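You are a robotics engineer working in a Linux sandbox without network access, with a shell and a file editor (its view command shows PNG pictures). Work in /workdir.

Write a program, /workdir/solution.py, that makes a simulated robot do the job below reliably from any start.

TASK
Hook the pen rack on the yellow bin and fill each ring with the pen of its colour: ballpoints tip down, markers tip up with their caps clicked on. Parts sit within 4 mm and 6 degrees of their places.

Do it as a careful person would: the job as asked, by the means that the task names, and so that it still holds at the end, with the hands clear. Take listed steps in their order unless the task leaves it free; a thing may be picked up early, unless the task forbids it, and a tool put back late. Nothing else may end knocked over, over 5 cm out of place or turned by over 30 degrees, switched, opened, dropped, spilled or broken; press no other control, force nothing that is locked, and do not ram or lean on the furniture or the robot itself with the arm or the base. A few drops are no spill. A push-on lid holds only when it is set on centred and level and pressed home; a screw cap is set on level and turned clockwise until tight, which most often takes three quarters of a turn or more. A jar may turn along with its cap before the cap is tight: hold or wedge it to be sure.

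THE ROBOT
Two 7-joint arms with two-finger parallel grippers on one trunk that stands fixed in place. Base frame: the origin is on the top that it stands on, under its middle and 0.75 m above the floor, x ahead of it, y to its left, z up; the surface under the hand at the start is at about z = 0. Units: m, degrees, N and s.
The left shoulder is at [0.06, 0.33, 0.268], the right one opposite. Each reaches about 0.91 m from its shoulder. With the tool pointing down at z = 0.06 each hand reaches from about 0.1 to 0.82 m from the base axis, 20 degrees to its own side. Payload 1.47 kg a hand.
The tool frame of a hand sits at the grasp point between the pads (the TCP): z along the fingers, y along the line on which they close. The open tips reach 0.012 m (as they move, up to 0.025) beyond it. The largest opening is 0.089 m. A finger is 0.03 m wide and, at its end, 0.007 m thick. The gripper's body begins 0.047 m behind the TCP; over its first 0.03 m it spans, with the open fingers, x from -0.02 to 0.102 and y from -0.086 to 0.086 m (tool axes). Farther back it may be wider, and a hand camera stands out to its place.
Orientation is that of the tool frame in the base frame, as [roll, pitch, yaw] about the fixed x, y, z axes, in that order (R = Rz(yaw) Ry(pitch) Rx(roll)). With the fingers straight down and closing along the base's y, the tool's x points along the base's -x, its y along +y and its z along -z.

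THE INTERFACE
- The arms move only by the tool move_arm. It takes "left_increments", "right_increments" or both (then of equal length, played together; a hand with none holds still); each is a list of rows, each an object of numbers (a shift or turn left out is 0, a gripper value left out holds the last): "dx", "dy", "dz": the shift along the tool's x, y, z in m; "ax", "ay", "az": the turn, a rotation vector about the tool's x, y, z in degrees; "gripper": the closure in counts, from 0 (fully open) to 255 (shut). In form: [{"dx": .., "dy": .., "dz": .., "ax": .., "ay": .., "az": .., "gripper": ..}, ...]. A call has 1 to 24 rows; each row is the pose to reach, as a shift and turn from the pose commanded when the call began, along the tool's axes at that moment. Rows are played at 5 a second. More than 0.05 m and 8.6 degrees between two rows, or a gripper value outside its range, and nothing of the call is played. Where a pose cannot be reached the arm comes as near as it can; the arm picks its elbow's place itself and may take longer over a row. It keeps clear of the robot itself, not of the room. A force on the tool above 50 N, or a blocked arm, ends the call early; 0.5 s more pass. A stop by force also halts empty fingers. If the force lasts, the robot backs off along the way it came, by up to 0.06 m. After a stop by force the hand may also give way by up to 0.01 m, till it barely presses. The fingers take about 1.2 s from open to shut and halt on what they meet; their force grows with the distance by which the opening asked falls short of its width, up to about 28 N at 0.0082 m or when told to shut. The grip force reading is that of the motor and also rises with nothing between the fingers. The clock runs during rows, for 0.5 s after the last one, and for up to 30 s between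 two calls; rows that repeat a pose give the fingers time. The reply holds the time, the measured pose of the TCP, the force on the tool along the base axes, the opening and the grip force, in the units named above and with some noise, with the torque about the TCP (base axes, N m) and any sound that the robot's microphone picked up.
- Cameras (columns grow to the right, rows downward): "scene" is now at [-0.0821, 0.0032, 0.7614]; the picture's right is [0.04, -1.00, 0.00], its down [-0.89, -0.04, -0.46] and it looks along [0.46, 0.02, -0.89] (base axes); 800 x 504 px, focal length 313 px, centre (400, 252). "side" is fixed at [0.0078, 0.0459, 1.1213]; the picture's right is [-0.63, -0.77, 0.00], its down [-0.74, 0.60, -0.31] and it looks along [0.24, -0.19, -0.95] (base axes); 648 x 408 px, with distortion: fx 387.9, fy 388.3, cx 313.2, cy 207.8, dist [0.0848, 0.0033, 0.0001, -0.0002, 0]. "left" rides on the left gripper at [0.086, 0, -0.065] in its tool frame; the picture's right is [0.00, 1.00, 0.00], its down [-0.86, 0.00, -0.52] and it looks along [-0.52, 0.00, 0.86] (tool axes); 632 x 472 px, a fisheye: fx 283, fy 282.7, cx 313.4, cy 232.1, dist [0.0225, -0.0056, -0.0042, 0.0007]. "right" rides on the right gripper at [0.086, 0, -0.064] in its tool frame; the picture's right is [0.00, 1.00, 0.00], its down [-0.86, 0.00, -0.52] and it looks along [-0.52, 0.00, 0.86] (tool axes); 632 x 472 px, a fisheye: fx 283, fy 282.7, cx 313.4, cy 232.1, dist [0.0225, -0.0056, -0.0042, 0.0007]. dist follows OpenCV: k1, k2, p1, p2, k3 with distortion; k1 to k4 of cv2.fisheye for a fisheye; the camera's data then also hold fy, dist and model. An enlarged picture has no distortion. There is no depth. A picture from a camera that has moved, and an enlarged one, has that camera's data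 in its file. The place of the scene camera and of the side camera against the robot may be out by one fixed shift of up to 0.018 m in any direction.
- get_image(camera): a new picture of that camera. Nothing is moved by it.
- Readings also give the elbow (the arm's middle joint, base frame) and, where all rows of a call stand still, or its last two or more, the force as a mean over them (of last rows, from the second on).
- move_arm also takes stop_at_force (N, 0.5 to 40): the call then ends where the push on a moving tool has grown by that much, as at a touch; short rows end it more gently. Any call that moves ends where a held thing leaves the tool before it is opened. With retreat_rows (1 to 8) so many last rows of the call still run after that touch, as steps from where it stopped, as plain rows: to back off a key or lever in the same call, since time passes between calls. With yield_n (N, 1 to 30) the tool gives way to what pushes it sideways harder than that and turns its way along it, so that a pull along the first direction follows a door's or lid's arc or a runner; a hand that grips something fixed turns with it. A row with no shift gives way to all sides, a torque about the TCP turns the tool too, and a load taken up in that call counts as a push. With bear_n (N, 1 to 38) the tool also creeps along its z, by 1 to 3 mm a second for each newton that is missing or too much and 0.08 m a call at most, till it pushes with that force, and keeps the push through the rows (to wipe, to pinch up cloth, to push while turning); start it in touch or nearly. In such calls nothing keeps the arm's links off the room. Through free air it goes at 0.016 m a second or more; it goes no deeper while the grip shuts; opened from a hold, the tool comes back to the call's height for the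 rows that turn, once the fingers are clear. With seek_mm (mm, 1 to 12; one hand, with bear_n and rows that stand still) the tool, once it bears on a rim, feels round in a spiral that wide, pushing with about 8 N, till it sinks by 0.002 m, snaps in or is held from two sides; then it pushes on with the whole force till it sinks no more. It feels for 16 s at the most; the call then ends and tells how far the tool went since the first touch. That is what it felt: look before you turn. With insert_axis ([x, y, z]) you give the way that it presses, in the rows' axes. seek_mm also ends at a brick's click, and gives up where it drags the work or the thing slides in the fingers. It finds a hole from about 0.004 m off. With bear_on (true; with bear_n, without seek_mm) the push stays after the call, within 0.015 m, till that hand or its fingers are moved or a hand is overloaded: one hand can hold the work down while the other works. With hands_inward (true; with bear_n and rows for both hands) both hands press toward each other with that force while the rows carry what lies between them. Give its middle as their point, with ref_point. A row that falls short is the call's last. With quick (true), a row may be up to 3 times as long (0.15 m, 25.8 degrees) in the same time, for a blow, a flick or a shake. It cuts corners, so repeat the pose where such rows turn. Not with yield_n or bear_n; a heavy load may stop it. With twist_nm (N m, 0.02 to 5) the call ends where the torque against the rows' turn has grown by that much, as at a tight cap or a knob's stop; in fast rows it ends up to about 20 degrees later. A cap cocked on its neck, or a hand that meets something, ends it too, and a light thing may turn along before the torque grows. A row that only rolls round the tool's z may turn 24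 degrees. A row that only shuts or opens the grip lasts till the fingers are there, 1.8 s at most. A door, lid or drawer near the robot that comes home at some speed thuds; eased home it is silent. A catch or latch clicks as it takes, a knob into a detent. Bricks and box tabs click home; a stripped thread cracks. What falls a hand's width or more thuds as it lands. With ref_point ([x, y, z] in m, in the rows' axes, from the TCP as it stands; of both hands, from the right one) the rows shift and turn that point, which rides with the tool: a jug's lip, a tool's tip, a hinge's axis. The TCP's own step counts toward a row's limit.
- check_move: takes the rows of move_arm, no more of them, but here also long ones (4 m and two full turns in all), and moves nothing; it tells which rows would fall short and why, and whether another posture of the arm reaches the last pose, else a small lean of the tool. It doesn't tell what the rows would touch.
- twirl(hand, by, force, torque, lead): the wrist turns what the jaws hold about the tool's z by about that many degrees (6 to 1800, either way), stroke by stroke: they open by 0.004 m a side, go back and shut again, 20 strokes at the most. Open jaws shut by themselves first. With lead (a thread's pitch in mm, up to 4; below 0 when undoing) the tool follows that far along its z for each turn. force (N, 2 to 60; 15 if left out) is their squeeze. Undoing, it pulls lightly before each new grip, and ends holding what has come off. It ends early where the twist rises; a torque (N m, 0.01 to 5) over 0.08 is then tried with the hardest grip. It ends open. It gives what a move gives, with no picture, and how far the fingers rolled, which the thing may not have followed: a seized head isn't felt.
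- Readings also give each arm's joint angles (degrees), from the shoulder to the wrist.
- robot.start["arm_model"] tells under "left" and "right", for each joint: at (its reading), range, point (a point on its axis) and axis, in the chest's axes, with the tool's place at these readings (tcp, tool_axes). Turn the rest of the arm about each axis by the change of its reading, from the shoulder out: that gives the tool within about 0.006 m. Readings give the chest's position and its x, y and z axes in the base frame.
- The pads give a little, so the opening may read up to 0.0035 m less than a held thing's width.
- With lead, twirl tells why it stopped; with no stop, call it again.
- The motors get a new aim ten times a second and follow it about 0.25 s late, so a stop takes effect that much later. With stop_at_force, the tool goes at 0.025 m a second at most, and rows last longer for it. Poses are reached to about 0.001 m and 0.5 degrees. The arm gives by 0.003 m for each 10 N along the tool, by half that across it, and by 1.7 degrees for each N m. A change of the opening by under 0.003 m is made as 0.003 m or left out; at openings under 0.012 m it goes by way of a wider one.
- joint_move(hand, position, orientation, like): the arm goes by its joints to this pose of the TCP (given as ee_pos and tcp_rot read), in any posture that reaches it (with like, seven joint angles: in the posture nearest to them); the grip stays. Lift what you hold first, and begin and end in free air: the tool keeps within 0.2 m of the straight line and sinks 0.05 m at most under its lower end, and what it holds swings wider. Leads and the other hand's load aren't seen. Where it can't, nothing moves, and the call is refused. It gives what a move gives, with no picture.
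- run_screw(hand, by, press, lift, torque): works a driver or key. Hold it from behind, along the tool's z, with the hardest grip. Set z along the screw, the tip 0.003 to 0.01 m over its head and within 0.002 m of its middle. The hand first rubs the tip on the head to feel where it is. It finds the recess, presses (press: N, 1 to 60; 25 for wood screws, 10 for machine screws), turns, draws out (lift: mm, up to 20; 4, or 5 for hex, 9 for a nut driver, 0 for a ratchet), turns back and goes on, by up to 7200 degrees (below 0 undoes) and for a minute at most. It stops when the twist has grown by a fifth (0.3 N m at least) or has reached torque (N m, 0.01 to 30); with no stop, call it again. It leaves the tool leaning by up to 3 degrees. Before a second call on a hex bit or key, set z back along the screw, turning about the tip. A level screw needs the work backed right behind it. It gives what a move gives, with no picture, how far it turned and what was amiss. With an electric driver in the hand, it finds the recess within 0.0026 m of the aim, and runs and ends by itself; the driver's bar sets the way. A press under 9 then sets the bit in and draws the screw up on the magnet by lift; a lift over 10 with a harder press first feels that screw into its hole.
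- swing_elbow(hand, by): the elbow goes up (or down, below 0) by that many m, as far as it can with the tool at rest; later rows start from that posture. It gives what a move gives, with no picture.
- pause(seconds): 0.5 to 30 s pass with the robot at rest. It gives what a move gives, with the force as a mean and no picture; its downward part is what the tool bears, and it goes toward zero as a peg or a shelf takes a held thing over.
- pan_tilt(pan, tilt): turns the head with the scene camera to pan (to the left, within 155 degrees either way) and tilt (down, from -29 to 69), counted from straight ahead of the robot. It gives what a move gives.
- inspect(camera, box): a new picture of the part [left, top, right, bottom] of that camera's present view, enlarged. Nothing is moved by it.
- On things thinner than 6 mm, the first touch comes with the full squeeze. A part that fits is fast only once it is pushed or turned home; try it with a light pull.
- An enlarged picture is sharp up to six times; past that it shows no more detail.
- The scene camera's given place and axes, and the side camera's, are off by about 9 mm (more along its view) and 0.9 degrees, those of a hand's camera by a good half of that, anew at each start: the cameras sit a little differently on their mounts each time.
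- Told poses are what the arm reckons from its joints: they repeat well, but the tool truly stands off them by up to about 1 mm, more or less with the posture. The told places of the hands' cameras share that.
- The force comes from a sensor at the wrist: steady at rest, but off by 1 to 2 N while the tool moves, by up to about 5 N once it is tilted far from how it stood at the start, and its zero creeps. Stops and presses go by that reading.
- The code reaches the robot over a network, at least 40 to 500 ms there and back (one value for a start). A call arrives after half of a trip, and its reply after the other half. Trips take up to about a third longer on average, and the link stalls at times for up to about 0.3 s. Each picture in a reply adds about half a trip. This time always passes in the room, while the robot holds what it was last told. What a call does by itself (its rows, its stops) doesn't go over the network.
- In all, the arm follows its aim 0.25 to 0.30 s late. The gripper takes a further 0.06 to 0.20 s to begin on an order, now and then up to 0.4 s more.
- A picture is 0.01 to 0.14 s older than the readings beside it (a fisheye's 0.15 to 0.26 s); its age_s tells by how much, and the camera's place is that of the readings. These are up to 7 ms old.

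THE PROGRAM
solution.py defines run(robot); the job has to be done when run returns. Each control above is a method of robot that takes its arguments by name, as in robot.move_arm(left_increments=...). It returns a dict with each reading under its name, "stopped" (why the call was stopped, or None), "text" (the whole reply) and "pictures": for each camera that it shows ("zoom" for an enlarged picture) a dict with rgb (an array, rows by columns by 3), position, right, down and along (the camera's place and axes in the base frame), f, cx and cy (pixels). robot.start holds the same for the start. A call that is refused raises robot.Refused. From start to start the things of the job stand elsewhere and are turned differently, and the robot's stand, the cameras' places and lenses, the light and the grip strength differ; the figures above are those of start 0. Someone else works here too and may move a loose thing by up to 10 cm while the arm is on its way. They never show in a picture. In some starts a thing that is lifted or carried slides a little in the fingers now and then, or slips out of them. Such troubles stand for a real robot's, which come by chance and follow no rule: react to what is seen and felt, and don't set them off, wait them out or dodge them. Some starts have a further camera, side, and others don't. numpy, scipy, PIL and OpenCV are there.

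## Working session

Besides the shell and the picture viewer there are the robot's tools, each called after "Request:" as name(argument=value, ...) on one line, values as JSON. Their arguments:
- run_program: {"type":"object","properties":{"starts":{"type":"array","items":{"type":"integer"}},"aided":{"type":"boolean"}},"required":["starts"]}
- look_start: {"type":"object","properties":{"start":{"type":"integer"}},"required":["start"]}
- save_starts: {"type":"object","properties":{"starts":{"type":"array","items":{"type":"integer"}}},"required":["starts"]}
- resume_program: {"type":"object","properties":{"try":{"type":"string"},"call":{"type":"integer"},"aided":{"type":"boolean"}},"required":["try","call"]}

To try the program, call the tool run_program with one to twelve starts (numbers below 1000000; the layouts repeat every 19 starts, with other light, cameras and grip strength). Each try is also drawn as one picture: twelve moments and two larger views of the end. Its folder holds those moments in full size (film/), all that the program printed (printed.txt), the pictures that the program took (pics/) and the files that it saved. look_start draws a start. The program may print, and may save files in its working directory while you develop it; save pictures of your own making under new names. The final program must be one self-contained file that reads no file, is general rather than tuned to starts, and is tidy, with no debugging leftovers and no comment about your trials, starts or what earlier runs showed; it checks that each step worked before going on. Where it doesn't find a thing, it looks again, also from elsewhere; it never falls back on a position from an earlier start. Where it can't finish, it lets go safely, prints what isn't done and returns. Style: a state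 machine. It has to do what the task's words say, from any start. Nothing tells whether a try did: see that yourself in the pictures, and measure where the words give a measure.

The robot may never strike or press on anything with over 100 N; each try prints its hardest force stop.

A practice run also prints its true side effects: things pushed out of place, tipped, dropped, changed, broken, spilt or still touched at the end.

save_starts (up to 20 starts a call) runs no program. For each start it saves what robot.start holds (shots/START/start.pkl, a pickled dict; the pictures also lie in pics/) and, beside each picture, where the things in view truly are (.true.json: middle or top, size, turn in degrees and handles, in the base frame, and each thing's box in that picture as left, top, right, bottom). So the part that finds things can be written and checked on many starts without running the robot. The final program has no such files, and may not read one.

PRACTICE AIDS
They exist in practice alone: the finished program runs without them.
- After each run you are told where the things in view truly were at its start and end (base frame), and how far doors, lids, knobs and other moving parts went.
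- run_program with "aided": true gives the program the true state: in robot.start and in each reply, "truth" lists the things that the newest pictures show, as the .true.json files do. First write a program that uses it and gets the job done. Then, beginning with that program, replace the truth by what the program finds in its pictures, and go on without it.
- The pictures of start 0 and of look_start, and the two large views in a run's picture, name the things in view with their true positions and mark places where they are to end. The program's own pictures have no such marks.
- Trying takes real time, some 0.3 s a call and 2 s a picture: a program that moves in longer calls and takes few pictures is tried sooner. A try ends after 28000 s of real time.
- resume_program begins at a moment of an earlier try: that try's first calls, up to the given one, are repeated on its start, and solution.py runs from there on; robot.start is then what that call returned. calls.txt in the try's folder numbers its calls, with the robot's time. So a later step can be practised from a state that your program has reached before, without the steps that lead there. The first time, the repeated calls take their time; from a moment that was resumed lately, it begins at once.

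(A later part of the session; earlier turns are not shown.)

```bash
cd /workdir && cat src/e_eyes.py src/f_things.py src/g_table.py
```

```text
# ---------------------------------------------------------------- the cameras

# Outline of an open finger as its hand's camera sees it, in tool axes (mm).
FINGER_EDGES = np.array([[(15.8, 46.9, 10.8), (15.9, 50.4, 10.8)], [(16.1, 51.5, 9.0), (16.3, 51.3, -3.0)],
                         [(8.3, 58.3, -13.3), (8.3, 58.3, -24.3)], [(10.0, 44.4, 11.6), (-10.0, 44.4, 11.6)],
                         [(-14.5, 44.4, 8.0), (-14.5, 44.4, -20.0)], [(13.5, 60.6, -35.7), (9.6, 64.2, -35.1)]]) / 1000


class Eyes:
    """Takes pictures, and knows where the hands' cameras really sit."""

    def __init__(self, body):
        self.body = body
        self.mounts = {hand: CAMERA_MOUNT for hand in HANDS}

    def calibrate(self, hand, data):
        """Find the camera's place on the hand from where it sees the open fingers."""
        fingers = strokes(np.vstack([FINGER_EDGES, FINGER_EDGES * [1, -1, 1]]), 0.001)
        tool, found = fit([Picture(data, CAMERA_MOUNT)], lambda eye: fingers, np.eye(4), (0.004, 0.004, 0.007, 0.35, 0.35, 0.35), 0.015)
        if found > 0.75:
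            self.mounts[hand] = inverse(tool) @ CAMERA_MOUNT
        return found > 0.75

    def blinds(self):
        balls = [MAST_BALLS]
        for hand, chain in self.body.chains.items():
            middles, radii = chain.balls(self.body.posture(hand)[None], np.zeros((0, 4)))
            balls += [np.c_[middles[0], radii], carry_balls(self.body.pose(hand), gripper_balls(self.body.opening(hand)))]
        return np.vstack(balls)

    def look(self, camera, around=None):
        """A new picture; with `around`, enlarged to the part that shows these points."""
        frame = None
        if camera in HANDS:
            self.body.act("pause", seconds=0.5)
            frame = self.body.pose(camera) @ self.mounts[camera]
        if around is None:
            return Picture(self.body.act("get_image", camera=camera)["pictures"][camera], frame, self.blinds())
        whole = Picture(self.body.views[camera], frame)
        pixels = whole.project(around)
        low = np.clip(pixels.min(axis=0) - 12, 0, whole.size - 60)
        high = np.clip(pixels.max(axis=0) + 12, low + 60, whole.size)
        return Picture(self.body.act("inspect", camera=camera, box=[int(edge) for edge in (*low, *high)])["pictures"]["zoom"], frame, self.blinds())


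# ---------------------------------------------------------------- the things of the job

# Each paint's hue, and the saturations from which it begins to count and counts in full.
HUES = {"red": (2, 0.35, 0.7), "orange": (33, 0.3, 0.6), "yellow": (55, 0.6, 1.0), "green": (112, 0.15, 0.3),
        "teal": (180, 0.42, 0.65), "blue": (-140, 0.25, 0.5), "purple": (-89, 0.15, 0.35)}
PAINTS = [*HUES, "white", "black"]

# How a thing looks when it rests on the table. `rest` is its pose in a level frame on the table. `wanted` and
# `unwanted` are groups of (point in that frame, paint); the first wanted point is the one that is searched for.
Pattern = namedtuple("Pattern", "rest wanted unwanted")


def circle(middle, radius, count):
    return np.array([np.r_[middle + radius * heading(angle), heading(angle + 90)] for angle in np.arange(count) * 360 / count])


def polyline(corners, spacing):
    return strokes(list(zip(corners, corners[1:])), spacing)


class Bin:
    """Origin on the table under its middle, x toward its low front."""
    name = "bin"
    middle = np.array([0, 0, 0.055])
    rounding = 0
    rims = [[(0.1198, -0.076, 0.0555), (0.1198, 0.076, 0.0555)], [(0.115, 0.0805, 0.06), (0.085, 0.0805, 0.1085), (-0.1, 0.0805, 0.1085)],
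            [(-0.119, 0.076, 0.1085), (-0.119, -0.076, 0.1085)], [(-0.1, -0.0805, 0.1085), (0.085, -0.0805, 0.1085), (0.115, -0.0805, 0.06)]]
    foot = [(0.088, -0.075, 0), (0.088, 0.075, 0), (-0.102, 0.075, 0), (-0.102, -0.075, 0), (0.088, -0.075, 0)]
    boxes = [((-0.119, -0.08, 0.09), (-0.098, 0.08, 0.11)), ((-0.103, -0.076, 0), (-0.098, 0.076, 0.09)), ((0.088, -0.079, 0), (0.118, 0.079, 0.056)),
             ((-0.103, -0.075, 0), (0.105, -0.07, 0.09)), ((-0.103, 0.07, 0), (0.105, 0.075, 0.09)),
             ((-0.103, -0.081, 0.09), (0.092, -0.07, 0.11)), ((-0.103, 0.07, 0.09), (0.092, 0.081, 0.11))]

    def __init__(self):
        self.walls = [(polyline(rim, 0.003), polyline(self.foot[side:side + 2], 0.003)) for side, rim in enumerate(self.rims)]
        rim = np.vstack([rim[::7, :3] for rim, _ in self.walls])
        inside = [((0.03, 0, 0.1), "yellow")] + [(point * [0.93, 0.88, 1], "yellow") for point in rim]
        self.patterns = [Pattern(np.eye(4), [inside], [[(point * [1.1, 1.15, 1], "yellow") for point in rim]])]

    def outline(self, eye):
        """Of each wall, the rim or the foot: whichever stands out against the table."""
        return np.vstack([foot if np.cross(foot[0, 3:], rim[len(rim) // 2, :3] - foot[0, :3]) @ (eye - foot[0, :3]) > 0 else rim
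                          for rim, foot in self.walls])


class Rack:
    """Origin on its plate under the middle of its tab, x toward the ballpoints' row."""
    name = sort = "rack"
    middle = np.array([-0.0095, 0, 0])
    rounding = 0
    width = 0.0075
    height = 0.046
    depth = 0.042
    seat = pose([-0.0555, 0, 0.114])
    holes = {colour: np.array([row, (place - 1.5) * 0.035, 0.0]) for row, colours in
             ((-0.0303, "black orange purple teal"), (0.0303, "red white blue clear")) for place, colour in enumerate(colours.split())}
    boxes = [((-0.068, -0.083, -0.046), (0.049, 0.083, 0.0)), ((-0.004, -0.023, 0), (0.004, 0.023, 0.03))]
    surround = np.array(list(itertools.product((-0.055, 0.052), (-0.078, 0.078), (0,))))
    balls = np.array([(x, y, -0.028, 0.02) for x in (-0.045, -0.01, 0.025) for y in (-0.058, -0.02, 0.02, 0.058)]
                     + [(x, y, -0.004, 0.015) for x in np.linspace(-0.06, 0.041, 6) for y in np.linspace(-0.075, 0.075, 8)])

    def __init__(self):
        radii = {colour: (0.0096, 0.016) if hole[0] < 0 else (0.0065, 0.0128) for colour, hole in self.holes.items()}
        self.edges = np.vstack([circle(self.holes[colour], radius, 24) for colour in radii for radius in radii[colour]])
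        self.rings = {colour: [(point, colour) for point in circle(self.holes[colour], np.mean(radii[colour]), 6)[:, :3]] for colour in radii}
        self.patterns = [self.resting(UP * height) for height in (self.height, self.seat[2, 3])]

    def resting(self, top):
        """The rings' paints have to be there, and not between the rows."""
        wanted = [[(point + top, paint) for colour in colours.split() for point, paint in self.rings[colour]]
                  for colours in ("red orange", "teal blue purple", "black white")]
        return Pattern(pose(top), wanted, [[(self.holes[colour] * [0, 1, 0] + top, colour) for colour in ("red", "teal", "orange", "blue")]])

    def outline(self, eye):
        return self.edges


class Round:
    """A pen or a cap. Origin at the end that goes down, x along it.

    `profile` lists (place, radius) along it, `stripes` (end, paint) and `clip` is a line beside it, all in mm."""

    def __init__(self, sort, name, profile, stripes, clip=None):
        self.sort, self.name, self.profile = sort, name, np.array(profile) / 1000
        self.length, self.radius = self.profile[-1, 0], self.profile[:, 1].max()
        self.middle = np.array([self.length / 2, 0, 0])
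        self.width = 2 * self.radius_at(self.length / 2)
        self.marks = np.array([0] + [end for end, _ in stripes]) / 1000
        self.stripes = [[((place, 0, 0), paint) for place in np.linspace(start + 0.004, end - 0.004, max(2, round((end - start) / 0.01)))]
                        for start, end, (_, paint) in zip(self.marks, self.marks[1:], stripes) if paint]
        self.boxes, self.rounding = [((0.003, 0, 0), (self.length - 0.003, 0, 0))], self.radius + 0.0005
        places = np.linspace(self.radius, self.length - self.radius, math.ceil(self.length / self.radius / 1.3))
        self.balls = np.array([(place, 0, 0, self.radius) for place in places])
        self.surround = np.array(list(itertools.product((-0.008, self.length + 0.008), *[(-self.radius - 0.003, self.radius + 0.003)] * 2)))
        lines = [[(*one, 0), (*other, 0)] for one, other in zip(self.profile, self.profile[1:]) if other[0] - one[0] > 0.003]
        self.sides = strokes(lines + ([] if clip is None else [np.array(clip) / 1000]), 0.002)
        self.patterns = [self.resting(pose(UP * self.radius), 0.007)]

    def radius_at(self, place):
        return np.interp(place, *self.profile.T)

    def resting(self, rest, beyond):
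        """Its stripes' paints have to be there, and to stop at both flanks and both ends."""
        wanted = [[(carry(rest, point), paint) for point, paint in stripe] for stripe in self.stripes]
        unwanted = [[(point + [0, side * (self.radius + 0.007), 0], paint) for stripe in wanted for point, paint in stripe] for side in (-1, 1)]
        unwanted.append([(carry(rest, (place, 0, 0)) + [way * steps * beyond, 0, 0], stripe[0][1]) for steps in (1, 1.5, 2)
                         for place, way, stripe in ((0, -1, wanted[0]), (self.length, 1, wanted[-1]))])
        wanted.sort(key=lambda stripe: (stripe[0][1] == "white" and self.name != "white", -len(stripe)))
        return Pattern(rest, wanted, unwanted)

    def outline(self, eye):
        distance = np.linalg.norm(eye[1:])
        toward = np.r_[0, eye[1:]] / distance
        aside = np.cross([1, 0, 0], toward)
        edges = []
        for side in (-aside, aside):
            radii = self.sides[:, 1:2]
            points = self.sides[:, :1] * [1, 0, 0] + radii * side / np.sqrt(np.maximum(0.1, 1 - (radii / distance) ** 2))
            edges.append(np.c_[points, self.sides[:, 3:4] * [1, 0, 0] + self.sides[:, 4:5] * side])
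        for mark in self.marks:
            end_on = (mark == 0 and eye[0] < 0) or (mark == self.marks[-1] and eye[0] > self.length)
            facing, angles = -toward if end_on else toward, np.linspace(-0.9, 0.9, 9)[:, None]
            points = [mark, 0, 0] + self.radius_at(mark) * (np.cos(angles) * facing + np.sin(angles) * aside)
            edges.append(np.c_[points, np.cos(angles) * aside - np.sin(angles) * facing])
        return np.vstack(edges)


def make_things():
    barrel = [(0, 7.0), (2, 7.5), (18, 7.5), (18.1, 8.5), (102, 8.5)]
    capped = barrel + [(102.1, 8.75), (136, 8.75), (144, 7.5)]
    bare = barrel + [(102.1, 6.5), (118, 6.5), (128, 3.5), (128.1, 2.4), (136, 1.2)]
    slim = [(0, 1.3), (16, 4.5), (16.1, 5.2), (50, 5.2), (50.1, 4.75), (130, 4.75), (130.1, 2.75), (139, 2.75)]
    clip = [(88, 8, 0), (124, 8, 0)]
    things = [Rack(),
              Round("marker", "black", capped, [(19, "black"), (62, "white"), (144, "black")]),
              Round("marker", "teal", capped, [(82, "teal"), (102, "white"), (144, "teal")]),
              *[Round("marker", colour, bare, [(82, colour), (128, "white")]) for colour in ("orange", "purple")],
              *[Round("cap", f"{colour} cap", [(0, 8.75), (34, 8.75), (42, 7.5)], [(42, colour)]) for colour in ("orange", "purple")],
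              Round("ballpoint", "red", slim, [(66, "red"), (88, "white"), (139, "red")], clip),
              Round("ballpoint", "white", slim, [(130, "white"), (139, "green")], clip),
              Round("ballpoint", "blue", slim, [(66, "blue"), (88, "white"), (139, "blue")], clip),
              Round("ballpoint", "clear", slim, [(16, None), (50, "black"), (139, "white")], clip)]
    for cap in things[5:7]:
        cap.patterns.insert(0, cap.resting(pose([0, 0, 0], turn("y", -90)), 0.014))
    return {thing.name: thing for thing in [Bin(), *things]}


# ---------------------------------------------------------------- finding things by their paint

CELL = 0.002
MAP_CORNER = np.array([-0.4, -1.0, 0.006])
MAP_SIZE = (700, 1000)
Sighting = namedtuple("Sighting", "worth match grain pose")


def ramp(values, low, high):
    return np.clip((values - low) / (high - low), 0, 1)


def paints_in(colours, lighter):
    """How much of each paint there is in logarithmic colours that are so much lighter than what lies around them."""
    red, green, blue = np.moveaxis(colours, -1, 0)
    warm, leafy = red - (green + blue) / 2, (green - blue) * 0.866
    hues, saturation = np.degrees(np.arctan2(leafy, warm)), np.hypot(warm, leafy)
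    shares = [ramp(saturation, weak, strong) * ramp(np.abs(wrap(hues - hue)), 17, 11) for hue, weak, strong in HUES.values()]
    return np.array(shares + [ramp(lighter, 0.03, 0.25) * ramp(saturation, 0.5, 0.3), ramp(lighter, -0.2, -0.5) * ramp(saturation, 0.5, 0.3)])


def paint_share(picture, place, marks):
    """How much of their hues a picture shows at those marks (point on a thing, paint) that are in sight."""
    points = carry(place, [point for point, paint in marks if paint in HUES])
    hues = [PAINTS.index(paint) for _, paint in marks if paint in HUES]
    shares = paints_in(picture.log_colours(points[None]), np.zeros((1, len(points))))[hues, 0, range(len(points))]
    shown = picture.shows(points)
    return shares[shown].sum() / max(3, shown.sum())


class PaintMap:
    """The paints that a picture shows, laid out on the table."""

    def __init__(self, picture):
        self.picture, self.eye = picture, picture.eye
        points = MAP_CORNER + CELL * np.moveaxis(np.mgrid[:MAP_SIZE[0], :MAP_SIZE[1], :1][..., 0], 0, -1)
        colours = picture.log_colours(points)
        light = colours.mean(axis=2)
        around = cv2.medianBlur(((light - 2.5) * 80).clip(0, 255).astype(np.uint8), 31) / np.float32(80) + 2.5
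        shown = np.kron(picture.shows(points[2::5, 2::5]), np.ones((5, 5), bool)) & picture.frames(points)
        shown[[0, -1]], shown[:, [0, -1]] = False, False
        self.paints = paints_in(colours, light - around) * shown

    def grain(self, point):
        """The length on the table that one pixel covers there."""
        return ((point - self.eye) ** 2).sum(axis=-1) / self.eye[2] / self.picture.focal[0]

    def stretch(self, heights):
        """How much farther from the camera a point at this height appears on the map."""
        return (self.eye[2] - MAP_CORNER[2]) / np.maximum(0.01, self.eye[2] - heights)

    def share(self, places, ways, group):
        """How much of a group's paints is there, for patterns at these places and ways (complex numbers)."""
        points = np.array([point for point, _ in group], np.float32)
        seen = (places[:, None] + ways[:, None] * (points[:, 0] + 1j * points[:, 1]) - complex(*self.eye[:2])) * self.stretch(points[:, 2])
        cells = (seen + complex(*(self.eye - MAP_CORNER)[:2])) / CELL + (0.5 + 0.5j)
        rows, columns = cells.real.astype(np.int32).clip(0, MAP_SIZE[0] - 1), cells.imag.astype(np.int32).clip(0, MAP_SIZE[1] - 1)
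        return self.paints[[PAINTS.index(paint) for _, paint in group], rows, columns].mean(axis=1)

    def matches(self, pattern):
        """Places, ways and matches at which the pattern fits at all."""
        first, paint = pattern.wanted[0][0]
        cells = np.argwhere(self.paints[PAINTS.index(paint)] > 0.5)
        cells = cells[np.random.default_rng(0).permutation(len(cells))[:6000]]
        firsts = (self.eye[:2] + (MAP_CORNER[:2] + cells * CELL - self.eye[:2]) / self.stretch(first[2])) @ [1, 1j]
        ways = np.tile(np.exp(1j * np.radians(np.arange(0, 360, 4))), len(cells)).astype(np.complex64)
        places = (np.repeat(firsts, 90) - ways * complex(*first[:2])).astype(np.complex64)
        promising = self.share(places, ways, pattern.wanted[0][::math.ceil(len(pattern.wanted[0]) / 5)]) > 0.45
        places, ways = places[promising], ways[promising]
        matches = np.ones(len(places))
        for group in pattern.wanted:
            matches *= ((self.share(places, ways, group) + 0.1) / 1.1) ** (1 / len(pattern.wanted))
            places, ways, matches = (values[matches > 0.4] for values in (places, ways, matches))
        return places, ways, matches - np.max([self.share(places, ways, group) for group in pattern.unwanted], axis=0)

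    def search(self, thing):
        """Where the thing may rest: the best few matches of its patterns, each worth less if seen from afar."""
        sightings = []
        for pattern in thing.patterns:
            places, ways, matches = self.matches(pattern)
            middles = places + ways * complex(*carry(pattern.rest, thing.middle)[:2])
            for _ in range(3):
                if matches.max(initial=0) < 0.35:
                    break
                best = matches.argmax()
                found = level_pose(places[best].real, places[best].imag, 0, np.angle(ways[best], deg=True)) @ pattern.rest
                grain = self.grain(carry(found, thing.middle))
                sightings.append(Sighting(matches[best] * (1.1 - min(0.9, 80 * grain)), matches[best], grain, found))
                matches[np.abs(middles - middles[best]) < 0.04] = 0
        return sorted(sightings, key=lambda sighting: -sighting.worth)


# ---------------------------------------------------------------- what is known of the table

SPOTS = np.moveaxis(np.mgrid[-0.2:0.9:0.05, -0.9:0.95:0.05, :1][..., 0], 0, -1)


def tall_points(pictures):
    """Points on things that stand above the clutter, found where the rays to a feature in two pictures meet."""
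    features, points = [], [np.zeros((0, 3))]
    for picture in pictures:
        keys, traits = cv2.SIFT_create(3000, contrastThreshold=0.012).detectAndCompute(cv2.cvtColor(picture.data["rgb"], cv2.COLOR_RGB2GRAY), None)
        if len(keys) > 10:
            features.append((picture, picture.rays(np.array([key.pt for key in keys])), units(np.sqrt(traits))))
    for (one, rays, traits), (other, other_rays, other_traits) in itertools.combinations(features, 2):
        base, likeness = other.eye - one.eye, traits @ other_traits.T
        likeness[np.abs(units(np.cross(rays, base)) @ other_rays.T) > 0.012] = 0
        best = likeness.argmax(axis=1)
        runner_up, first = np.partition(likeness, -2, axis=1)[:, -2:].T
        across = np.cross(rays, other_rays[best])
        parallax = np.linalg.norm(across, axis=1) + 1e-9
        lengths = (np.cross(base, other_rays[best]) * across).sum(axis=1) / parallax ** 2
        met = one.eye + rays * lengths[:, None]
        good = (likeness.argmax(axis=0)[best] == np.arange(len(best))) & (first > 0.88) & (1 - first < 0.55 * (1 - runner_up))
        good &= (parallax > 0.06) & (lengths > 0.15) & (met[:, 2] > CLUTTER_HEIGHT) & (met[:, 2] < UNSEEN_HEIGHT + 0.03)
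        points.append(met[good][one.shows(met[good]) & other.shows(met[good])])
    points = np.unique(np.round(np.vstack(points) / 0.01), axis=0) * 0.01
    return points[(np.linalg.norm(points[:, None] - points, axis=2) < 0.04).sum(axis=1) > 4]


def lies_on(points, thing, place, margin):
    return np.min([distance_to_box(points, solid) for solid in solids_of(thing, place)], axis=0) < margin


class Table:
    """Where the pictures have shown things to rest, and which parts of the table they have not shown well."""

    def __init__(self, things):
        self.things = things
        self.sightings = {name: [] for name in things}
        self.doubted = {name: [] for name in things}
        self.unseen = np.ones(SPOTS.shape[:2])
        self.centre = None

    def middle(self, name, sighting):
        return carry(sighting.pose, self.things[name].middle)

    def note(self, picture, names):
        """Search a picture for things; older sightings that it should have confirmed count less. Gives the new ones."""
        paint_map = PaintMap(picture)
        self.unseen[picture.shows(SPOTS) & (paint_map.grain(SPOTS) < 0.0025)] *= 0.3
        fresh = {name: paint_map.search(self.things[name]) for name in names}
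        for name in names:
            for index, old in enumerate(self.sightings[name]):
                middle = self.middle(name, old)
                if picture.shows(middle[None])[0] and paint_map.grain(middle) < old.grain:
                    self.sightings[name][index] = old._replace(worth=old.worth * 0.7)
            self.sightings[name] += fresh[name]
        return fresh

    def doubts(self, name, sighting):
        return sum(np.linalg.norm(point - self.middle(name, sighting)) < 0.04 for point in self.doubted[name])

    def worth(self, name, sighting):
        """Less for each doubt, and less far from the middle of the work."""
        afar = 0 if self.centre is None else ramp(np.linalg.norm(sighting.pose[:3, 3] - self.centre), 0.45, 0.9)
        return sighting.worth * 0.6 ** self.doubts(name, sighting) * (1 - 0.6 * afar)

    def best(self, name, least):
        sightings = [sighting for sighting in self.sightings[name] if self.worth(name, sighting) >= least]
        return max(sightings, key=lambda sighting: self.worth(name, sighting), default=None)

    def doubt(self, name, sighting):
        self.doubted[name].append(self.middle(name, sighting))

    def vacate(self, thing, place):
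        """Drop the thing's sightings. Whatever else was seen in its place was a mistake."""
        for name, sightings in self.sightings.items():
            self.sightings[name] = [sighting for sighting in sightings
                                    if name != thing.name and not lies_on(self.middle(name, sighting), thing, place, 0.015)]

    def confirm(self, thing, place):
        self.vacate(thing, place)
        self.sightings[thing.name], self.doubted[thing.name] = [Sighting(1.0, 1.0, 0.001, place)], []

    def forget(self, name):
        self.sightings[name], self.doubted[name] = [], []
        self.unseen[:] = 1

    def next_to_see(self, focus):
        """The spot near the focus that has been seen least."""
        need = gaussian_filter(self.unseen, 1.5) * self.unseen * np.exp(-(np.linalg.norm(SPOTS - focus * [1, 1, 0], axis=2) / 0.4) ** 2)
        spot = SPOTS[np.unravel_index(need.argmax(), need.shape)]
        self.unseen[np.linalg.norm(SPOTS - spot, axis=2) < 0.12] *= 0.3
        return spot
```

```bash
cd /workdir && cat src/h_moves.py; sed -n 1,270p src/i_job.py
```

```text
# ---------------------------------------------------------------- grips, and the paths that they take

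# `tool` is the tool's pose in the thing's frame, `opening` the fingers' before they shut. Grips of one `kind` hold the thing alike.
Grip = namedtuple("Grip", "kind tool opening cost")
OPEN_WIDER = 0.014
RELEASE_WIDER = 0.006
TIP_GAP = 0.0006
HOVER = 0.008
CAP_SEAT = 0.102
DRAG_LENGTH = 0.026
DRAGS = ("pinch", "rake")
GRIP_PLACES = {"marker": 0.081, "cap": 0.025, "ballpoint": 0.067}


def is_upright(place):
    return place[2, 0] > 0.7


def side_grip(thing, yaw, lean, roll, opening):
    """Across a thing that lies on the table, the tips just off the table. With no yaw, the camera is toward its upper end."""
    axes = turn("x", roll) @ fingers_down(yaw, lean)
    corner = 0.015 * abs(axes[2, 0]) + (opening / 2 + 0.007) * abs(axes[2, 1])
    depth = (thing.radius - TIP_GAP - corner) / -axes[2, 2]
    return pose([GRIP_PLACES[thing.sort], 0, 0] + axes[:, 2] * (depth - fingertip_reach(thing.width)), axes)


def rake(thing, side, lean, tip):
    """The shut fingers set down edge-on beside a lying thing, with the wrist leaning over it and tipped along it."""
    aside = thing.radius / math.tan(math.radians(45 - lean / 2)) + 0.001
    corner = [thing.length / 2, -side * aside, TIP_GAP - thing.radius + 0.007 * abs(math.sin(math.radians(tip)))]
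    return pose(corner, turn("y", tip) @ fingers_down(90 * side, lean)) @ pose([-0.015, 0, -fingertip_reach(0)])


def grips_for(thing, rest):
    """Sets of grips, the better ones first: those that may take the thing home, those that can only carry it to a
    better place, and pinches and rakes that can only draw it out from beside something."""
    opening = thing.width + OPEN_WIDER
    if thing.name == "rack":
        return [[Grip(yaw, pose([0, 0, 0.035], fingers_down(yaw)), opening, 0) for yaw in (90, -90)]]
    if is_upright(rest):
        pads = inverse(standing((0, 0, 0), 0)) @ pose([0, 0, 0.031])
        return [[Grip(lean, pads @ pose((0, 0, 0), fingers_down(yaw, lean)) @ pose([0, 0, -0.016]), opening, abs(lean) / 8)
                 for lean in leans for yaw in range(0, 360, 15)] for leans in ((0, 12, -12), (24, -24, 36))]
    slim = thing.sort == "ballpoint"
    leans, rolls, slants = ((0, 9, 16), (0, 3, -3), (8, 11, 14, 17)) if slim else ((0, 12, 22), (0, 4, -4, 9, -9), (12, 17, 22))
    firm = [[Grip((yaw, lean), side_grip(thing, yaw, lean, roll, opening), opening, (lean / leans[-1]) ** 2 * 0.6 + abs(roll) / rolls[-2] * 0.7)
             for yaw, lean in ways for roll in rolls] for ways in (itertools.product((0,), leans), [(0, -leans[1]), *itertools.product((180,), leans)])]
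    opening = thing.width + RELEASE_WIDER
    pinches = [Grip("pinch", side_grip(thing, yaw, 0, side * slant, opening), opening, slant / slants[0])
               for slant in slants for side in (1, -1) for yaw in (0, 180)]
    rakes = [Grip("rake", rake(thing, side, lean, tip), 0, (lean + abs(tip)) / 10) for side in (1, -1) for lean in range(9, 20, 2) for tip in (0, 14, -14)]
    return firm + [pinches, rakes]


def pick_path(tool):
    """From the pose that looks at a thing down to the tool's pose on it."""
    return [tool @ pose([0, 0, -back]) for back in (0.13, 0.06, 0.028, 0)]


def drag_path(tool):
    """Along the table toward the side to which the hand slants, and up."""
    drawn = shifted(tool, DRAG_LENGTH * heading(bearing(-tool[:3, 2])))
    return [drawn, pick_path(drawn)[0]]


def grip_path(rest, grip):
    tool = rest @ grip.tool
    return pick_path(tool) + (drag_path(tool) if grip.kind in DRAGS else [])


def grip_balls(grip):
    """The hand as it goes in for a grip. To draw a thing out, it may go as near as to brush what is beside it."""
    return gripper_balls(grip.opening) - [0, 0, 0, 0.002 * (grip.kind in DRAGS)]


def hook_path(seat, held):
    """The tool's poses: over the bin's front, where the camera sees its back, over the seat, and with the rack home."""
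    return [seat @ pose(shift) @ inverse(held) for shift in ((0.12, 0, 0.075), (0.009, 0, 0.065), (0, 0, 0))]


def ring_path(hole, azimuth, held):
    """The tool's poses: looking at the rack, on to above the ring, just over it, and with the pen home."""
    stops = ((0.11, 0.04), (0.03, 0.038), (0, 0.036), (0, HOVER), (0, -Rack.depth))
    return [standing(hole + out * heading(azimuth) + up * UP, azimuth) @ inverse(held) for out, up in stops]


def cap_path(marker, azimuth, held):
    """The tool's poses: high over a standing marker, just over its nib, and with the cap home."""
    return [standing(carry(marker, (place, 0, 0)), azimuth) @ inverse(held) for place in (0.2, 0.15, CAP_SEAT)]


def way_out(tool):
    """The tool's poses as the open fingers leave a thing that is home."""
    if tool[2, 2] < -0.7:
        return [shifted(tool, UP * up) for up in (0.03, 0.09)]
    return [shifted(tool, back * heading(bearing(-tool[:3, 2])) + up * UP) for back, up in ((0.022, 0.014), (0.11, 0.06))]


def in_pads(planned, reached, rest):
    """The thing's pose in the tool's frame once the pads have centred it and squared it up."""
    miss = inverse(planned) @ reached
    pitch = Rotation.from_matrix(miss[:3, :3]).as_rotvec(degrees=True)[1]
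    return inverse(planned @ pose(miss[:3, 3] * [1, 0, 1], turn("y", pitch))) @ rest


# ---------------------------------------------------------------- the job

SURE = 0.65
MOST_SETBACKS = 7
MOST_LOOKS = 9
HAND_CHANGE_COST = 0.5
SET_DOWN_COST = 12
PRESS_FORCE = 32


class Job:
    """The state machine. Each state is a method that does one step, checks it and returns the next state."""

    def __init__(self, robot):
        self.body = Body(robot)
        self.planner, self.eyes = Planner(self.body), Eyes(self.body)
        self.things = make_things()
        self.table = Table(self.things)
        self.todo, self.undone = [name for name in self.things if name != "bin"], []
        self.bin = self.rack = self.focus = self.overview = None
        self.tall = NO_BALLS  # what stands high on the table, apart from the job's things
        self.placed = {}  # poses in the rack's frame
        self.waited = set()  # things that have been put off
        self.vacated = {}  # where things lay
        self.away = set(HANDS)  # the arms that are not parked
        # The present step: who takes what, from where, how it is held (in the tool's frame) and from which side it goes home.
        self.hand = self.thing = self.sighting = self.rest = self.grip = self.held = self.azimuth = None
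        self.setbacks = self.looks = 0

    def run(self, state):
        while state:
            try:
                trace("STATE", self, state)
                state = state()
            except Trouble as trouble:
                self.setbacks += 1
                print(f"{self.thing.name if self.thing else 'survey'}: {trouble}")
                state = self.recover if self.setbacks < 2 * MOST_SETBACKS else self.report

    # ------------------------------------------------------------ what is where

    def furnish(self):
        """Tell the planner what stands in the way."""
        places = {name: self.rack @ place for name, place in self.placed.items()}
        if self.bin is not None:
            places["bin"] = self.bin
        for name in self.todo[1:]:
            sighting = self.table.best(name, SURE)
            if sighting and (self.rest is None or not lies_on(self.table.middle(name, sighting), self.thing, self.rest, 0.015)):
                places[name] = sighting.pose
        self.planner.solids = [solid for name, place in places.items() for solid in solids_of(self.things[name], place)]
        self.planner.load = NO_BALLS if self.held is None else carry_balls(self.held, self.thing.balls)

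    def showing(self, picture, name=None):
        """The picture, knowing which other things may hide this one."""
        places = {other: self.rack @ place for other, place in self.placed.items()}
        if self.held is not None:
            places[self.thing.name] = self.held_pose()
        return picture.behind(np.vstack([self.tall] + [carry_balls(place, self.things[other].balls) for other, place in places.items() if other != name]))

    def find_bin(self, pictures):
        """Search the pictures for the bin; its outline tells its front from its back."""
        thing = self.things["bin"]
        sightings = sorted((sighting for picture in pictures for sighting in PaintMap(picture).search(thing)), key=lambda sighting: -sighting.worth)
        fits = [fit(pictures, thing.outline, sighting.pose @ level_pose(0, 0, 0, yaw), (0.02, 0.02, 0, 0, 0, 6), 0.04, sharpness=0.0006)
                for sighting in sightings[:3] for yaw in (0, 180)]
        place, found = max(fits, key=lambda result: result[1], default=(None, 0))
        trace("bin", place, found)
        if found < 0.8:
            raise Trouble("the bin is not to be seen")
        self.bin = place

    def fit_bin(self, picture):
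        """Measure where the bin stands; gives whether it was about where it had been."""
        place, found = fit([picture], self.things["bin"].outline, self.bin, (0.01, 0.01, 0, 0, 0, 3), 0.02, sharpness=0.0005)
        trace("bin", place, found)
        if found > 0.75:
            self.bin = place
        return found > 0.75

    def fit_rack(self, picture, guess, doubt):
        """Measure where the rack hangs; gives whether it was about where it was guessed to be."""
        rack, picture = self.things["rack"], self.showing(picture, "rack")
        place, found = fit([picture], rack.outline, guess, (doubt, doubt, 0, 0, 0, 400 * doubt), 2 * doubt)
        share = paint_share(picture, place, sum(rack.rings.values(), []))
        trace("rack", place, found, share)
        if found < 0.35 or share < 0.25 or found + share < 0.85:
            return False
        self.rack, self.bin = place, place @ inverse(Rack.seat)
        return True

    def fit_hold(self, picture, doubts=(0, 0.0005, 0, 0.4, 0, 0.4), reach=0.002):
        """Measure how the thing lies in the fingers; gives whether that has changed much."""
        self.check_hold()
        tool = self.body.pose(self.hand)
        pads = inverse(self.held) @ pose([0, 0, 0.018])
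        place, found = fit([self.showing(picture, self.thing.name)], self.thing.outline, tool @ self.held, doubts, reach, pads)
        distance, angle = gap(tool @ self.held @ pads, place @ pads)
        trace("hold", inverse(self.held @ pads) @ inverse(tool) @ place @ pads, found)
        if found > 0.5:
            self.held = inverse(tool) @ place
        return found > 0.5 and (distance > 0.005 or angle > 5)

    def fit_rest(self, picture, guess):
        """How the thing rests, and how well that fits. Of a lying thing's two ways round, the outline decides."""
        middle, upright = carry(guess, self.thing.middle), is_upright(guess)
        yaws = (0,) if upright or self.thing.name == "rack" else (0, 180)
        guesses = [level_pose(*middle, yaw) @ pose(-middle) @ guess for yaw in yaws]
        fits = [fit([picture], self.thing.outline, guess, (0.005, 0.004, 0, 0, 0, 0 if upright else 3), 0.01, inverse(guess) @ pose(middle) if upright else pose(self.thing.middle))
                for guess in guesses]
        trace("rest", *[part for result in fits for part in result])
        return max(fits, key=lambda result: result[1])

    def fellows(self):
        """The other things of the present one's sort that are still to do."""
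        return [name for name in self.todo if name != self.thing.name and self.things[name].sort == self.thing.sort]

    def may_wait(self):
        return self.thing.name not in self.waited and bool(self.fellows())

    def check_hold(self):
        if abs(self.body.opening(self.hand) - self.thing.width + 0.001) > 0.003:
            raise Trouble("it is not in the fingers")

    def held_pose(self):
        return self.body.pose(self.hand) @ self.held

    def home(self):
        """Where the present thing belongs."""
        if self.thing.name == "rack":
            return self.bin @ Rack.seat
        if self.thing.sort == "cap":
            return self.marker() @ pose([CAP_SEAT, 0, 0])
        return standing(self.hole() - UP * Rack.depth, self.azimuth)

    def hole(self):
        return carry(self.rack, Rack.holes[self.thing.name])

    def marker(self):
        return self.rack @ self.placed[self.thing.name.split()[0]]

    # ------------------------------------------------------------ planning

    def path_home(self, azimuth, held):
        if self.thing.name == "rack":
            return hook_path(self.home(), held)
        return cap_path(self.marker(), azimuth, held) if self.thing.sort == "cap" else ring_path(self.hole(), azimuth, held)

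    def deliveries(self, hand, held):
        """Plans to take the thing home if it is held so; each one's choice is its azimuth."""
        azimuths = [0] if self.thing.name == "rack" else bearing(self.rack[:3, 0]) + np.arange(0, 360, 15)
        paths = np.array([path + way_out(path[-1]) for path in (self.path_home(azimuth, held) for azimuth in azimuths)])
        roomy = np.flatnonzero(self.planner.room_for(paths[:, :-4], carry_balls(held, self.thing.balls)) > 0)
        plans = self.planner.plans(hand, paths[roomy], gripper_balls(self.thing.width + RELEASE_WIDER)) if len(roomy) else []
        return [plan._replace(choice=azimuths[roomy[plan.choice]]) for plan in plans]

    def transfers(self, rests):
        """Plans to take the thing from one of these rests toward its home, the easiest first; each one's choice is a rest and a grip."""
        transfers = []
        for grips in grips_for(self.thing, rests[0]):
            options = list(itertools.product(rests, grips))
            for hand in HANDS:
                onward = dict.fromkeys(DRAGS, SET_DOWN_COST)
                for plan in self.planner.plans(hand, [grip_path(*option) for option in options], grip_balls(grips[0])):
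                    rest, grip = options[plan.choice]
                    if grip.kind not in onward:
                        onward[grip.kind] = min((way.cost for way in self.deliveries(hand, inverse(grip.tool))), default=SET_DOWN_COST)
                    transfers.append(plan._replace(cost=plan.cost + grip.cost + onward[grip.kind] + HAND_CHANGE_COST * (hand != self.hand), choice=(rest, grip)))
            if transfers:
                break
        return sorted(transfers, key=lambda plan: plan.cost)

    def park(self, hand):
        if hand in self.away:
            self.planner.travel(self.planner.parked[hand])
            self.away.remove(hand)

    def move(self, plans):
        """Swing the first plan's arm to one of its plans, the other arm being out of the way. Gives that plan's choice."""
        hand = plans[0].hand
        self.park(HANDS[hand == "left"])
        self.hand = hand
        self.away.add(hand)
        return self.planner.travel([plan for plan in plans if plan.hand == hand]).choice

    def look_from(self, poses):
        """A picture from whichever of the tool's poses is easiest to reach, if any is. A hand that holds a thing looks itself."""
        self.furnish()
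        hands = HANDS if self.held is None else [self.hand]
        plans = [plan for hand in hands for plan in self.planner.plans(hand, [[tool] for tool in poses], self.planner.carried(hand))]
        if not plans:
            return None
        self.move(sorted(plans, key=lambda plan: plan.cost + 2 * HAND_CHANGE_COST * (plan.hand != self.hand)))
        return self.eyes.look(self.hand)

    def settle(self, target):
        """Glide to the target, and take up what the held thing's lower end still lacks."""
        self.body.go(self.hand, target, rest=1)
        lack = (target @ self.held)[:3, 3] - self.held_pose()[:3, 3]
        self.body.go(self.hand, shifted(target, lack), rest=1)

    # ------------------------------------------------------------ states

    def survey(self):
        """Park the arms, and look the table over with the head and then with the nearer hand."""
        head = Picture(self.body.views["scene"])
        self.focus = head.eye - head.frame[:3, 2] * head.eye[2] / head.frame[2, 2]
        for hand, side in zip(HANDS, (1, -1)):
            shoulder = self.body.chains[hand].shoulder * [1, 1, 0]
            azimuth = side * np.clip(side * bearing(shoulder - self.focus) % 360, 80, 135)
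            poses = [[pose(shoulder + 0.36 * heading(azimuth) + 0.42 * UP, fingers_down(azimuth + yaw))] for yaw in (0, 90, 180, 270)]
            self.planner.parked[hand] = self.planner.plans(hand, poses, gripper_balls(FULL_OPENING))[:1]
        hands = sorted(HANDS, key=lambda hand: -np.linalg.norm(self.body.chains[hand].shoulder - self.focus))
        for hand in hands:
            calibrated = self.eyes.calibrate(hand, self.body.robot.start["pictures"][hand])
            self.park(hand)
            if not calibrated:
                self.eyes.calibrate(hand, self.eyes.look(hand).data)
        self.overview = self.eyes.look("scene")
        self.table.note(self.overview, ["bin", "rack"])
        return self.sweep

    def sweep(self):
        """Pass a camera along the near side of the bin, to find the bin and whatever stands tall behind it."""
        sighting = self.table.best("bin", 0.3)
        if sighting:
            self.focus = sighting.pose[:3, 3]
        self.hand = min(HANDS, key=lambda hand: np.linalg.norm(self.body.chains[hand].shoulder - self.focus))
        out, pictures = bearing(self.focus), []
        for aside in (-0.15, -0.05, 0.05, 0.15):
            picture = self.look_from([pose(self.focus - 0.13 * heading(out) + aside * heading(out + 90) + 0.36 * UP, fingers_down(out + 180, 10))])
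            if picture:
                pictures.append(picture)
                self.table.note(picture, ["rack"])
        self.find_bin(pictures)
        tall = tall_points(pictures)
        tall = tall[~lies_on(tall, self.things["bin"], self.bin, 0.04)]
        rack = self.table.best("rack", 0.4)
        if rack:
            tall = tall[~lies_on(tall, self.things["rack"], rack.pose, 0.03)]
        self.focus = self.planner.seen_around = self.table.centre = self.bin[:3, 3]
        self.planner.avoid(tall)
        self.tall = np.c_[tall, np.full(len(tall), TALL_MARGIN)]
        for picture in [self.overview, *pictures]:
            self.table.note(picture.behind(self.tall), self.todo[1:])
        return self.choose

    def choose(self):
        """Turn to the next thing, leaving out those that have nothing to go on."""
        self.thing = self.rest = None
        self.setbacks = self.looks = 0
        while self.todo and ("rack" in self.undone or self.todo[0].split()[0] in self.undone):
            self.undone.append(self.todo.pop(0))
        if not self.todo:
            return self.finish
        self.thing, self.focus = self.things[self.todo[0]], self.bin[:3, 3]
        return self.find

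    def find(self):
        """Take the best sighting of the thing; without a good one, look from elsewhere and ask for less."""
        self.rest = None
        self.sighting = self.table.best(self.thing.name, SURE - 0.04 * self.looks)
        if self.sighting:
            return self.approach
        if self.looks >= MOST_LOOKS:
            print(f"{self.thing.name}: not found")
            return self.give_up
        self.looks += 1
```

```bash
cd /workdir && sed -n 270,570p src/i_job.py
```

```text
        self.looks += 1
        spot = self.table.next_to_see(self.focus)
        trace("look at", spot)
        picture = self.look_from([pose(spot + 0.33 * UP, fingers_down(yaw, -12)) for yaw in range(0, 360, 45)])
        if picture:
            self.table.note(self.showing(picture), self.todo)
        return self.find

    def approach(self):
        """Bring the hand that suits best over the sighting."""
        self.rest = self.sighting.pose
        self.furnish()
        transfers = self.transfers([self.rest])
        trace("sighting", self.sighting.pose, self.sighting.worth, transfers and (transfers[0].cost, transfers[0].hand, transfers[0].choice[1].kind))
        if self.may_wait() and (not transfers or transfers[0].choice[1].kind in DRAGS):
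            return self.put_off
        if not transfers:
            self.table.doubt(self.thing.name, self.sighting)
            return self.find
        _, self.grip = self.move(transfers)
        return self.examine

    def put_off(self):
        """Take the others of its sort first: one of them may lie in the way."""
        self.waited.add(self.thing.name)
        self.todo.insert(len(self.fellows()), self.todo.pop(0))
        return self.choose

    def examine(self):
        """Make sure from close by that it is the thing, measure how it rests and settle on a grip."""
        name, middle = self.thing.name, self.table.middle(self.thing.name, self.sighting)
        fresh = self.table.note(self.showing(self.eyes.look(self.hand)), self.todo)[name]
        near = [sighting for sighting in fresh if np.linalg.norm(self.table.middle(name, sighting) - middle) < 0.04]
        found = 0
        if near:
            self.rest, found = self.fit_rest(self.showing(self.eyes.look(self.hand, carry(near[0].pose, self.thing.surround))), near[0].pose)
            trace("match", near[0].match)
        if not near or min(found, near[0].match) < 0.6 - 0.08 * self.table.doubts(name, self.sighting):
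            self.table.doubt(name, self.sighting)
            self.focus = middle
            return self.find
        self.table.confirm(self.thing, self.rest)
        self.furnish()
        grips = [grip for grips in grips_for(self.thing, self.rest) for grip in grips if grip.kind == self.grip.kind]
        paths = [[self.body.aims[self.hand]] + grip_path(self.rest, grip) for grip in grips]
        plans = self.planner.plans(self.hand, paths, grip_balls(self.grip), tries=1) if grips else []
        if not plans or np.linalg.norm(carry(self.rest, self.thing.middle) - middle) > 0.03:
            self.setbacks += 1
            return self.find if self.setbacks < MOST_SETBACKS else self.give_up
        self.grip = grips[min(plans, key=lambda plan: plan.cost + grips[plan.choice].cost).choice]
        trace("grip", self.grip, self.grip.tool)
        return self.grasp

    def grasp(self):
        """Come down gently, feel for the table if the thing is flat on it, and shut the fingers."""
        body, hand = self.body, self.hand
        _, above, _, tool = pick_path(self.rest @ self.grip.tool)
        body.go(hand, above, opening=self.grip.opening)
        if self.thing.name == "rack" or is_upright(self.rest):
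            body.go(hand, tool, stride=0.005, stop_at_force=6)
        else:
            body.go(hand, tool @ pose([0, 0, -0.007]), stride=0.005, stop_at_force=6)
            body.glide(hand, tool @ pose([0, 0, 0.005]), stride=0.002, stop_at_force=3)
            growth = fingertip_reach(min(self.thing.width, self.grip.opening)) - fingertip_reach(self.grip.opening)
            level = body.pose(hand)[2, 3] - tool[2, 3] + TIP_GAP + growth
            trace("touch", level)
            if level > 0.003:
                raise Trouble("the fingers came down on something")
            self.rest, tool = shifted(self.rest, UP * level), shifted(tool, UP * level)
            body.go(hand, tool, rest=1)
        if self.grip.kind != "rake":
            body.set_opening(hand, 0)
            self.check_hold()
        self.held = in_pads(tool, body.pose(hand), self.rest)
        self.table.vacate(self.thing, self.rest)
        self.placed.pop(self.thing.name, None)
        return self.drag if self.grip.kind in DRAGS else self.lift

    def drag(self):
        """Draw the thing over the table into the open, and leave it there."""
        body, hand = self.body, self.hand
        drawn, above = drag_path(body.aims[hand])
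        body.glide(hand, shifted(drawn, UP * 0.0005), stride=0.005, stop_at_force=6)
        self.leave(above)
        self.setbacks += 1
        return self.find

    def leave(self, above):
        """Let go of the thing on the table, and remember where."""
        self.table.confirm(self.thing, self.held_pose())
        self.held = None
        self.body.set_opening(self.hand, self.grip.opening)
        self.body.go(self.hand, above, stride=0.02)

    def lift(self):
        tool = self.body.aims[self.hand]
        self.vacated.setdefault(self.thing.name, self.rest)
        self.body.go(self.hand, pick_path(tool)[0], stride=0.02)
        self.check_hold()
        return self.bring

    def bring(self):
        """Carry the thing to where the camera sees its home."""
        self.furnish()
        plans = self.deliveries(self.hand, self.held)
        trace("deliveries", plans[:3])
        if not plans:
            self.setbacks += 1
            return self.set_down
        self.azimuth = self.move(plans)
        self.check_hold()
        return self.hook if self.thing.name == "rack" else self.press if self.thing.sort == "cap" else self.insert

    def set_down(self):
        """Lay the thing down where something lay before, if possible so that it can be taken home from there."""
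        body, hand = self.body, self.hand
        self.furnish()
        tilt = pose((0, 0, 0), turn("z", -bearing(self.rest[:3, 1]) + 90)) @ pose(UP * self.rest[2, 3], self.rest[:3, :3])
        rests = [level_pose(*carry(place, self.things[name].middle)[:2], 0, bearing(place[:3, 1]) - 90 + yaw) @ pose(-carry(tilt, self.thing.middle) * [1, 1, 0]) @ tilt
                 for name, place in self.vacated.items() if name == self.thing.name or self.things[name].sort != "cap"
                 for yaw in range(0, 360, 45 if name == "rack" else 180)]
        plans = self.planner.plans(hand, [pick_path(rest @ self.grip.tool) for rest in rests], gripper_balls(self.grip.opening))
        if not plans:
            raise Trouble("there is no place to put it down")
        onward = self.transfers([rests[choice] for choice in {plan.choice for plan in plans}])
        plans = [plan._replace(cost=plan.cost + next((way.cost for way in onward if way.choice[0] is rests[plan.choice]), 2 * SET_DOWN_COST)) for plan in plans]
        rest = rests[self.move(sorted(plans, key=lambda plan: plan.cost))]
        trace("set down", rest, min(plan.cost for plan in plans))
        view, above, _, tool = pick_path(rest @ self.grip.tool)
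        body.go(hand, above)
        body.glide(hand, shifted(tool, -UP * 0.004), stride=0.004, stop_at_force=3)
        self.check_hold()
        body.rise(hand, 0.001)
        self.leave(view)
        self.table.confirm(self.thing, rest)
        return self.find if self.setbacks < MOST_SETBACKS else self.give_up

    def relocate(self):
        """The bin is not where it was: look for it, or for the rack on it, from here and then from above."""
        self.setbacks += 1
        above = [pose(self.bin[:3, 3] + 0.1 * heading(yaw + 180) + 0.42 * UP, fingers_down(yaw)) for yaw in range(0, 360, 45)]
        for look in (lambda: self.eyes.look(self.hand), lambda: self.look_from(above)):
            picture = look()
            if picture is None:
                continue
            picture = self.showing(picture, "rack")
            if self.thing.name == "rack":
                try:
                    self.find_bin([picture])
                    return self.bring
                except Trouble:
                    continue
            for sighting in PaintMap(picture).search(self.things["rack"]):
                if sighting.pose[2, 3] > 0.1 and self.fit_rack(picture, sighting.pose, 0.008):
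                    return self.check if self.held is None else self.bring
        raise Trouble("the bin is not to be seen")

    def hook(self):
        """Lower the rack into the bin, draw it against the back wall and let it down over the rim."""
        body, hand = self.body, self.hand
        picture = self.eyes.look(hand)
        self.fit_hold(picture, (0.005, 0.001, 0.003, 0.4, 3, 0.4), 0.01)
        if not self.fit_bin(self.showing(picture, "bin")):
            return self.relocate
        seat = self.home() @ pose([0, (0, 0.0025, -0.0025, 0.005, -0.005)[self.setbacks % 5], 0])
        back = -0.004
        over, inside, drawn, eased, down = (seat @ pose([along, 0, up]) @ inverse(self.held) for along, up in
                                            ((0.009, 0.06), (0.009, 0.012), (back, 0.012), (back + 0.001, 0.012), (back + 0.001, -0.004)))
        self.settle(over)
        body.go(hand, shifted(inside, body.aims[hand][:3, 3] - over[:3, 3]), stride=0.005, stop_at_force=5)
        body.go(hand, drawn, stride=0.003, rest=1)
        body.go(hand, eased, rest=1)
        body.glide(hand, down, stride=0.003, stop_at_force=5)
        self.check_hold()
        trace("height", self.held_pose()[2, 3] - seat[2, 3])
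        if self.held_pose()[2, 3] - seat[2, 3] > 0.0025:
            raise Trouble("it did not go down on the bin")
        self.rack = seat @ pose([back, 0, 0])
        return self.let_go

    def insert(self):
        """Line the pen up over its ring and lower it; if it lands on the rim, feel for the hole."""
        body, hand = self.body, self.hand
        picture = self.eyes.look(hand, np.vstack([carry(self.held_pose(), self.thing.surround), carry(self.rack, Rack.surround)]))
        if not self.fit_rack(picture, self.rack, 0.008):
            return self.relocate
        if self.fit_hold(picture):
            self.setbacks += 1
            return self.bring
        for stop in self.path_home(self.azimuth, self.held)[1:4]:
            body.go(hand, stop)
        if not self.fit_rack(self.eyes.look(hand, self.hole() + circle(np.zeros(3), 0.07, 8)[:, :3]), self.rack, 0.003):
            raise Trouble("its ring is not to be seen")
        self.settle(shifted(self.path_home(self.azimuth, self.held)[3], -UP * 0.003))
        body.glide(hand, shifted(body.aims[hand], -UP * (Rack.depth + HOVER + 0.002)), stride=0.003, stop_at_force=4)
        trace("depth", self.hole() - self.held_pose()[:3, 3])
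        if self.hole()[2] - self.held_pose()[2, 3] < Rack.depth / 2:
            self.check_hold()
            body.play(hand, [{}] * 2, bear_n=4, seek_mm=4, insert_axis=(-body.pose(hand)[2, :3]).tolist())
            body.aims[hand] = body.pose(hand)
            trace("depth after seek", self.hole() - self.held_pose()[:3, 3])
        self.check_hold()
        if self.hole()[2] - self.held_pose()[2, 3] < Rack.depth / 2:
            raise Trouble("it did not go into its ring")
        return self.let_go

    def press(self):
        """Line the cap up over its marker's nib, and press harder and harder until it snaps on."""
        body, hand = self.body, self.hand
        marker = self.things[self.thing.name.split()[0]]
        for stop, doubt in ((0, 0.008), (1, 0.003)):
            body.go(hand, self.path_home(self.azimuth, self.held)[stop])
            picture = self.eyes.look(hand, np.vstack([carry(self.held_pose(), self.thing.surround), carry(self.rack, Rack.surround)]))
            if not self.fit_rack(picture, self.rack, doubt):
                return self.relocate
            self.fit_hold(picture)
            place, found = fit([self.showing(picture, marker.name)], marker.outline, self.marker(), (0, 0.0007, 0.0007, 0, 2, 2), 0.008, pose([0.035, 0, 0]))
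            trace("marker", place, found, carry(place, (0.136, 0, 0)))
            if found > 0.5:
                self.placed[marker.name] = inverse(self.rack) @ place
        self.settle(standing(carry(self.marker(), (marker.length, 0, 0)) + UP * 0.004, self.azimuth) @ inverse(self.held))
        home, idle = standing(self.home()[:3, 3], self.azimuth) @ inverse(self.held), body.force(hand)[2]
        for beyond in np.arange(0.009, 0.035, 0.003):
            reply = body.glide(hand, shifted(home, -UP * beyond), stride=0.003, stop_at_force=PRESS_FORCE)
            trace("pressed", self.held_pose()[:3, 3] - self.home()[:3, 3], body.force(hand), reply.get("heard"))
            if reply.get("heard") or body.force(hand)[2] - idle > PRESS_FORCE or self.held_pose()[2, 3] - self.home()[2, 3] > 0.012:
                break
        self.check_hold()
        if not reply.get("heard") and self.held_pose()[2, 3] - self.home()[2, 3] > 0.005:
            raise Trouble("it did not go on its marker")
        body.glide(hand, shifted(home, UP * (body.pose(hand)[2, 3] - home[2, 3])), stride=0.005)
        return self.let_go

    def let_go(self):
        """Open the fingers a little and draw them off."""
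        body, hand = self.body, self.hand
        body.rise(hand, 0.0005)
        body.set_opening(hand, self.thing.width + RELEASE_WIDER)
        self.held = None
        self.placed[self.thing.name] = inverse(self.rack) @ (self.rack if self.thing.name == "rack" else self.home())
        for stop, stride in zip(way_out(body.aims[hand]), (0.01, 0.03)):
            body.go(hand, stop, stride=stride)
        return self.check

    def check(self):
        """See that the thing sits where it belongs."""
        name = self.thing.name
        if name == "rack":
            picture = self.eyes.look(self.hand)
            place, found = fit([picture], self.thing.outline, self.rack, (0.005, 0.005, 0.005, 1, 1, 3), 0.01)
            self.rack = level_pose(*place[:2, 3], Rack.seat[2, 3], bearing(place[:3, 0]))
            self.fit_bin(self.showing(picture, "bin"))
        else:
            picture = self.eyes.look(self.hand, np.vstack([carry(self.home(), self.thing.surround), carry(self.rack, Rack.surround)]))
            if not self.fit_rack(picture, self.rack, 0.008):
                return self.relocate
            place, found = fit([self.showing(picture, name)], self.thing.outline, self.home(), (0.002, 0.001, 0.001, 0, 2, 2), 0.006, pose([0.035, 0, 0]))
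        trace("check", inverse(self.home()) @ place, found)
        if found < (0.3 if self.thing.sort == "ballpoint" else 0.5) or gap(self.home(), place)[0] > 0.008:
            raise Trouble("it is not to be seen in its place")
        self.todo.pop(0)
        return self.choose

    def recover(self):
        """Rise clear, and go on from what is in the fingers."""
        body, hand = self.body, self.hand
        if self.thing is None:
            return self.report if self.setbacks >= 3 else self.finish if not self.todo else self.survey
        if self.held is None or body.opening(hand) < self.thing.width - 0.004:
            self.focus = body.pose(hand)[:3, 3]
            if self.held is not None:
                self.held = None
                self.table.forget(self.thing.name)
                self.looks = 0
            body.set_opening(hand, self.thing.width + OPEN_WIDER)
        if body.pose(hand)[2, 3] < 0.28:
            body.rise(hand, max(0.065, 0.16 - body.pose(hand)[2, 3]), stride=0.015)
        if self.setbacks >= MOST_SETBACKS:
            return self.give_up if self.held is None else self.set_down
        return self.find if self.held is None else self.bring

    def give_up(self):
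        self.undone.append(self.todo.pop(0))
        return self.choose

    def finish(self):
        self.furnish()
        for hand in HANDS:
            self.park(hand)
        return self.report

    def report(self):
        left = self.undone + self.todo
        print(f"Not done: {', '.join(left)}." if left else "The rack is on the bin and all pens are in it.")


def run(robot):
    job = Job(robot)
    job.run(job.survey)
```

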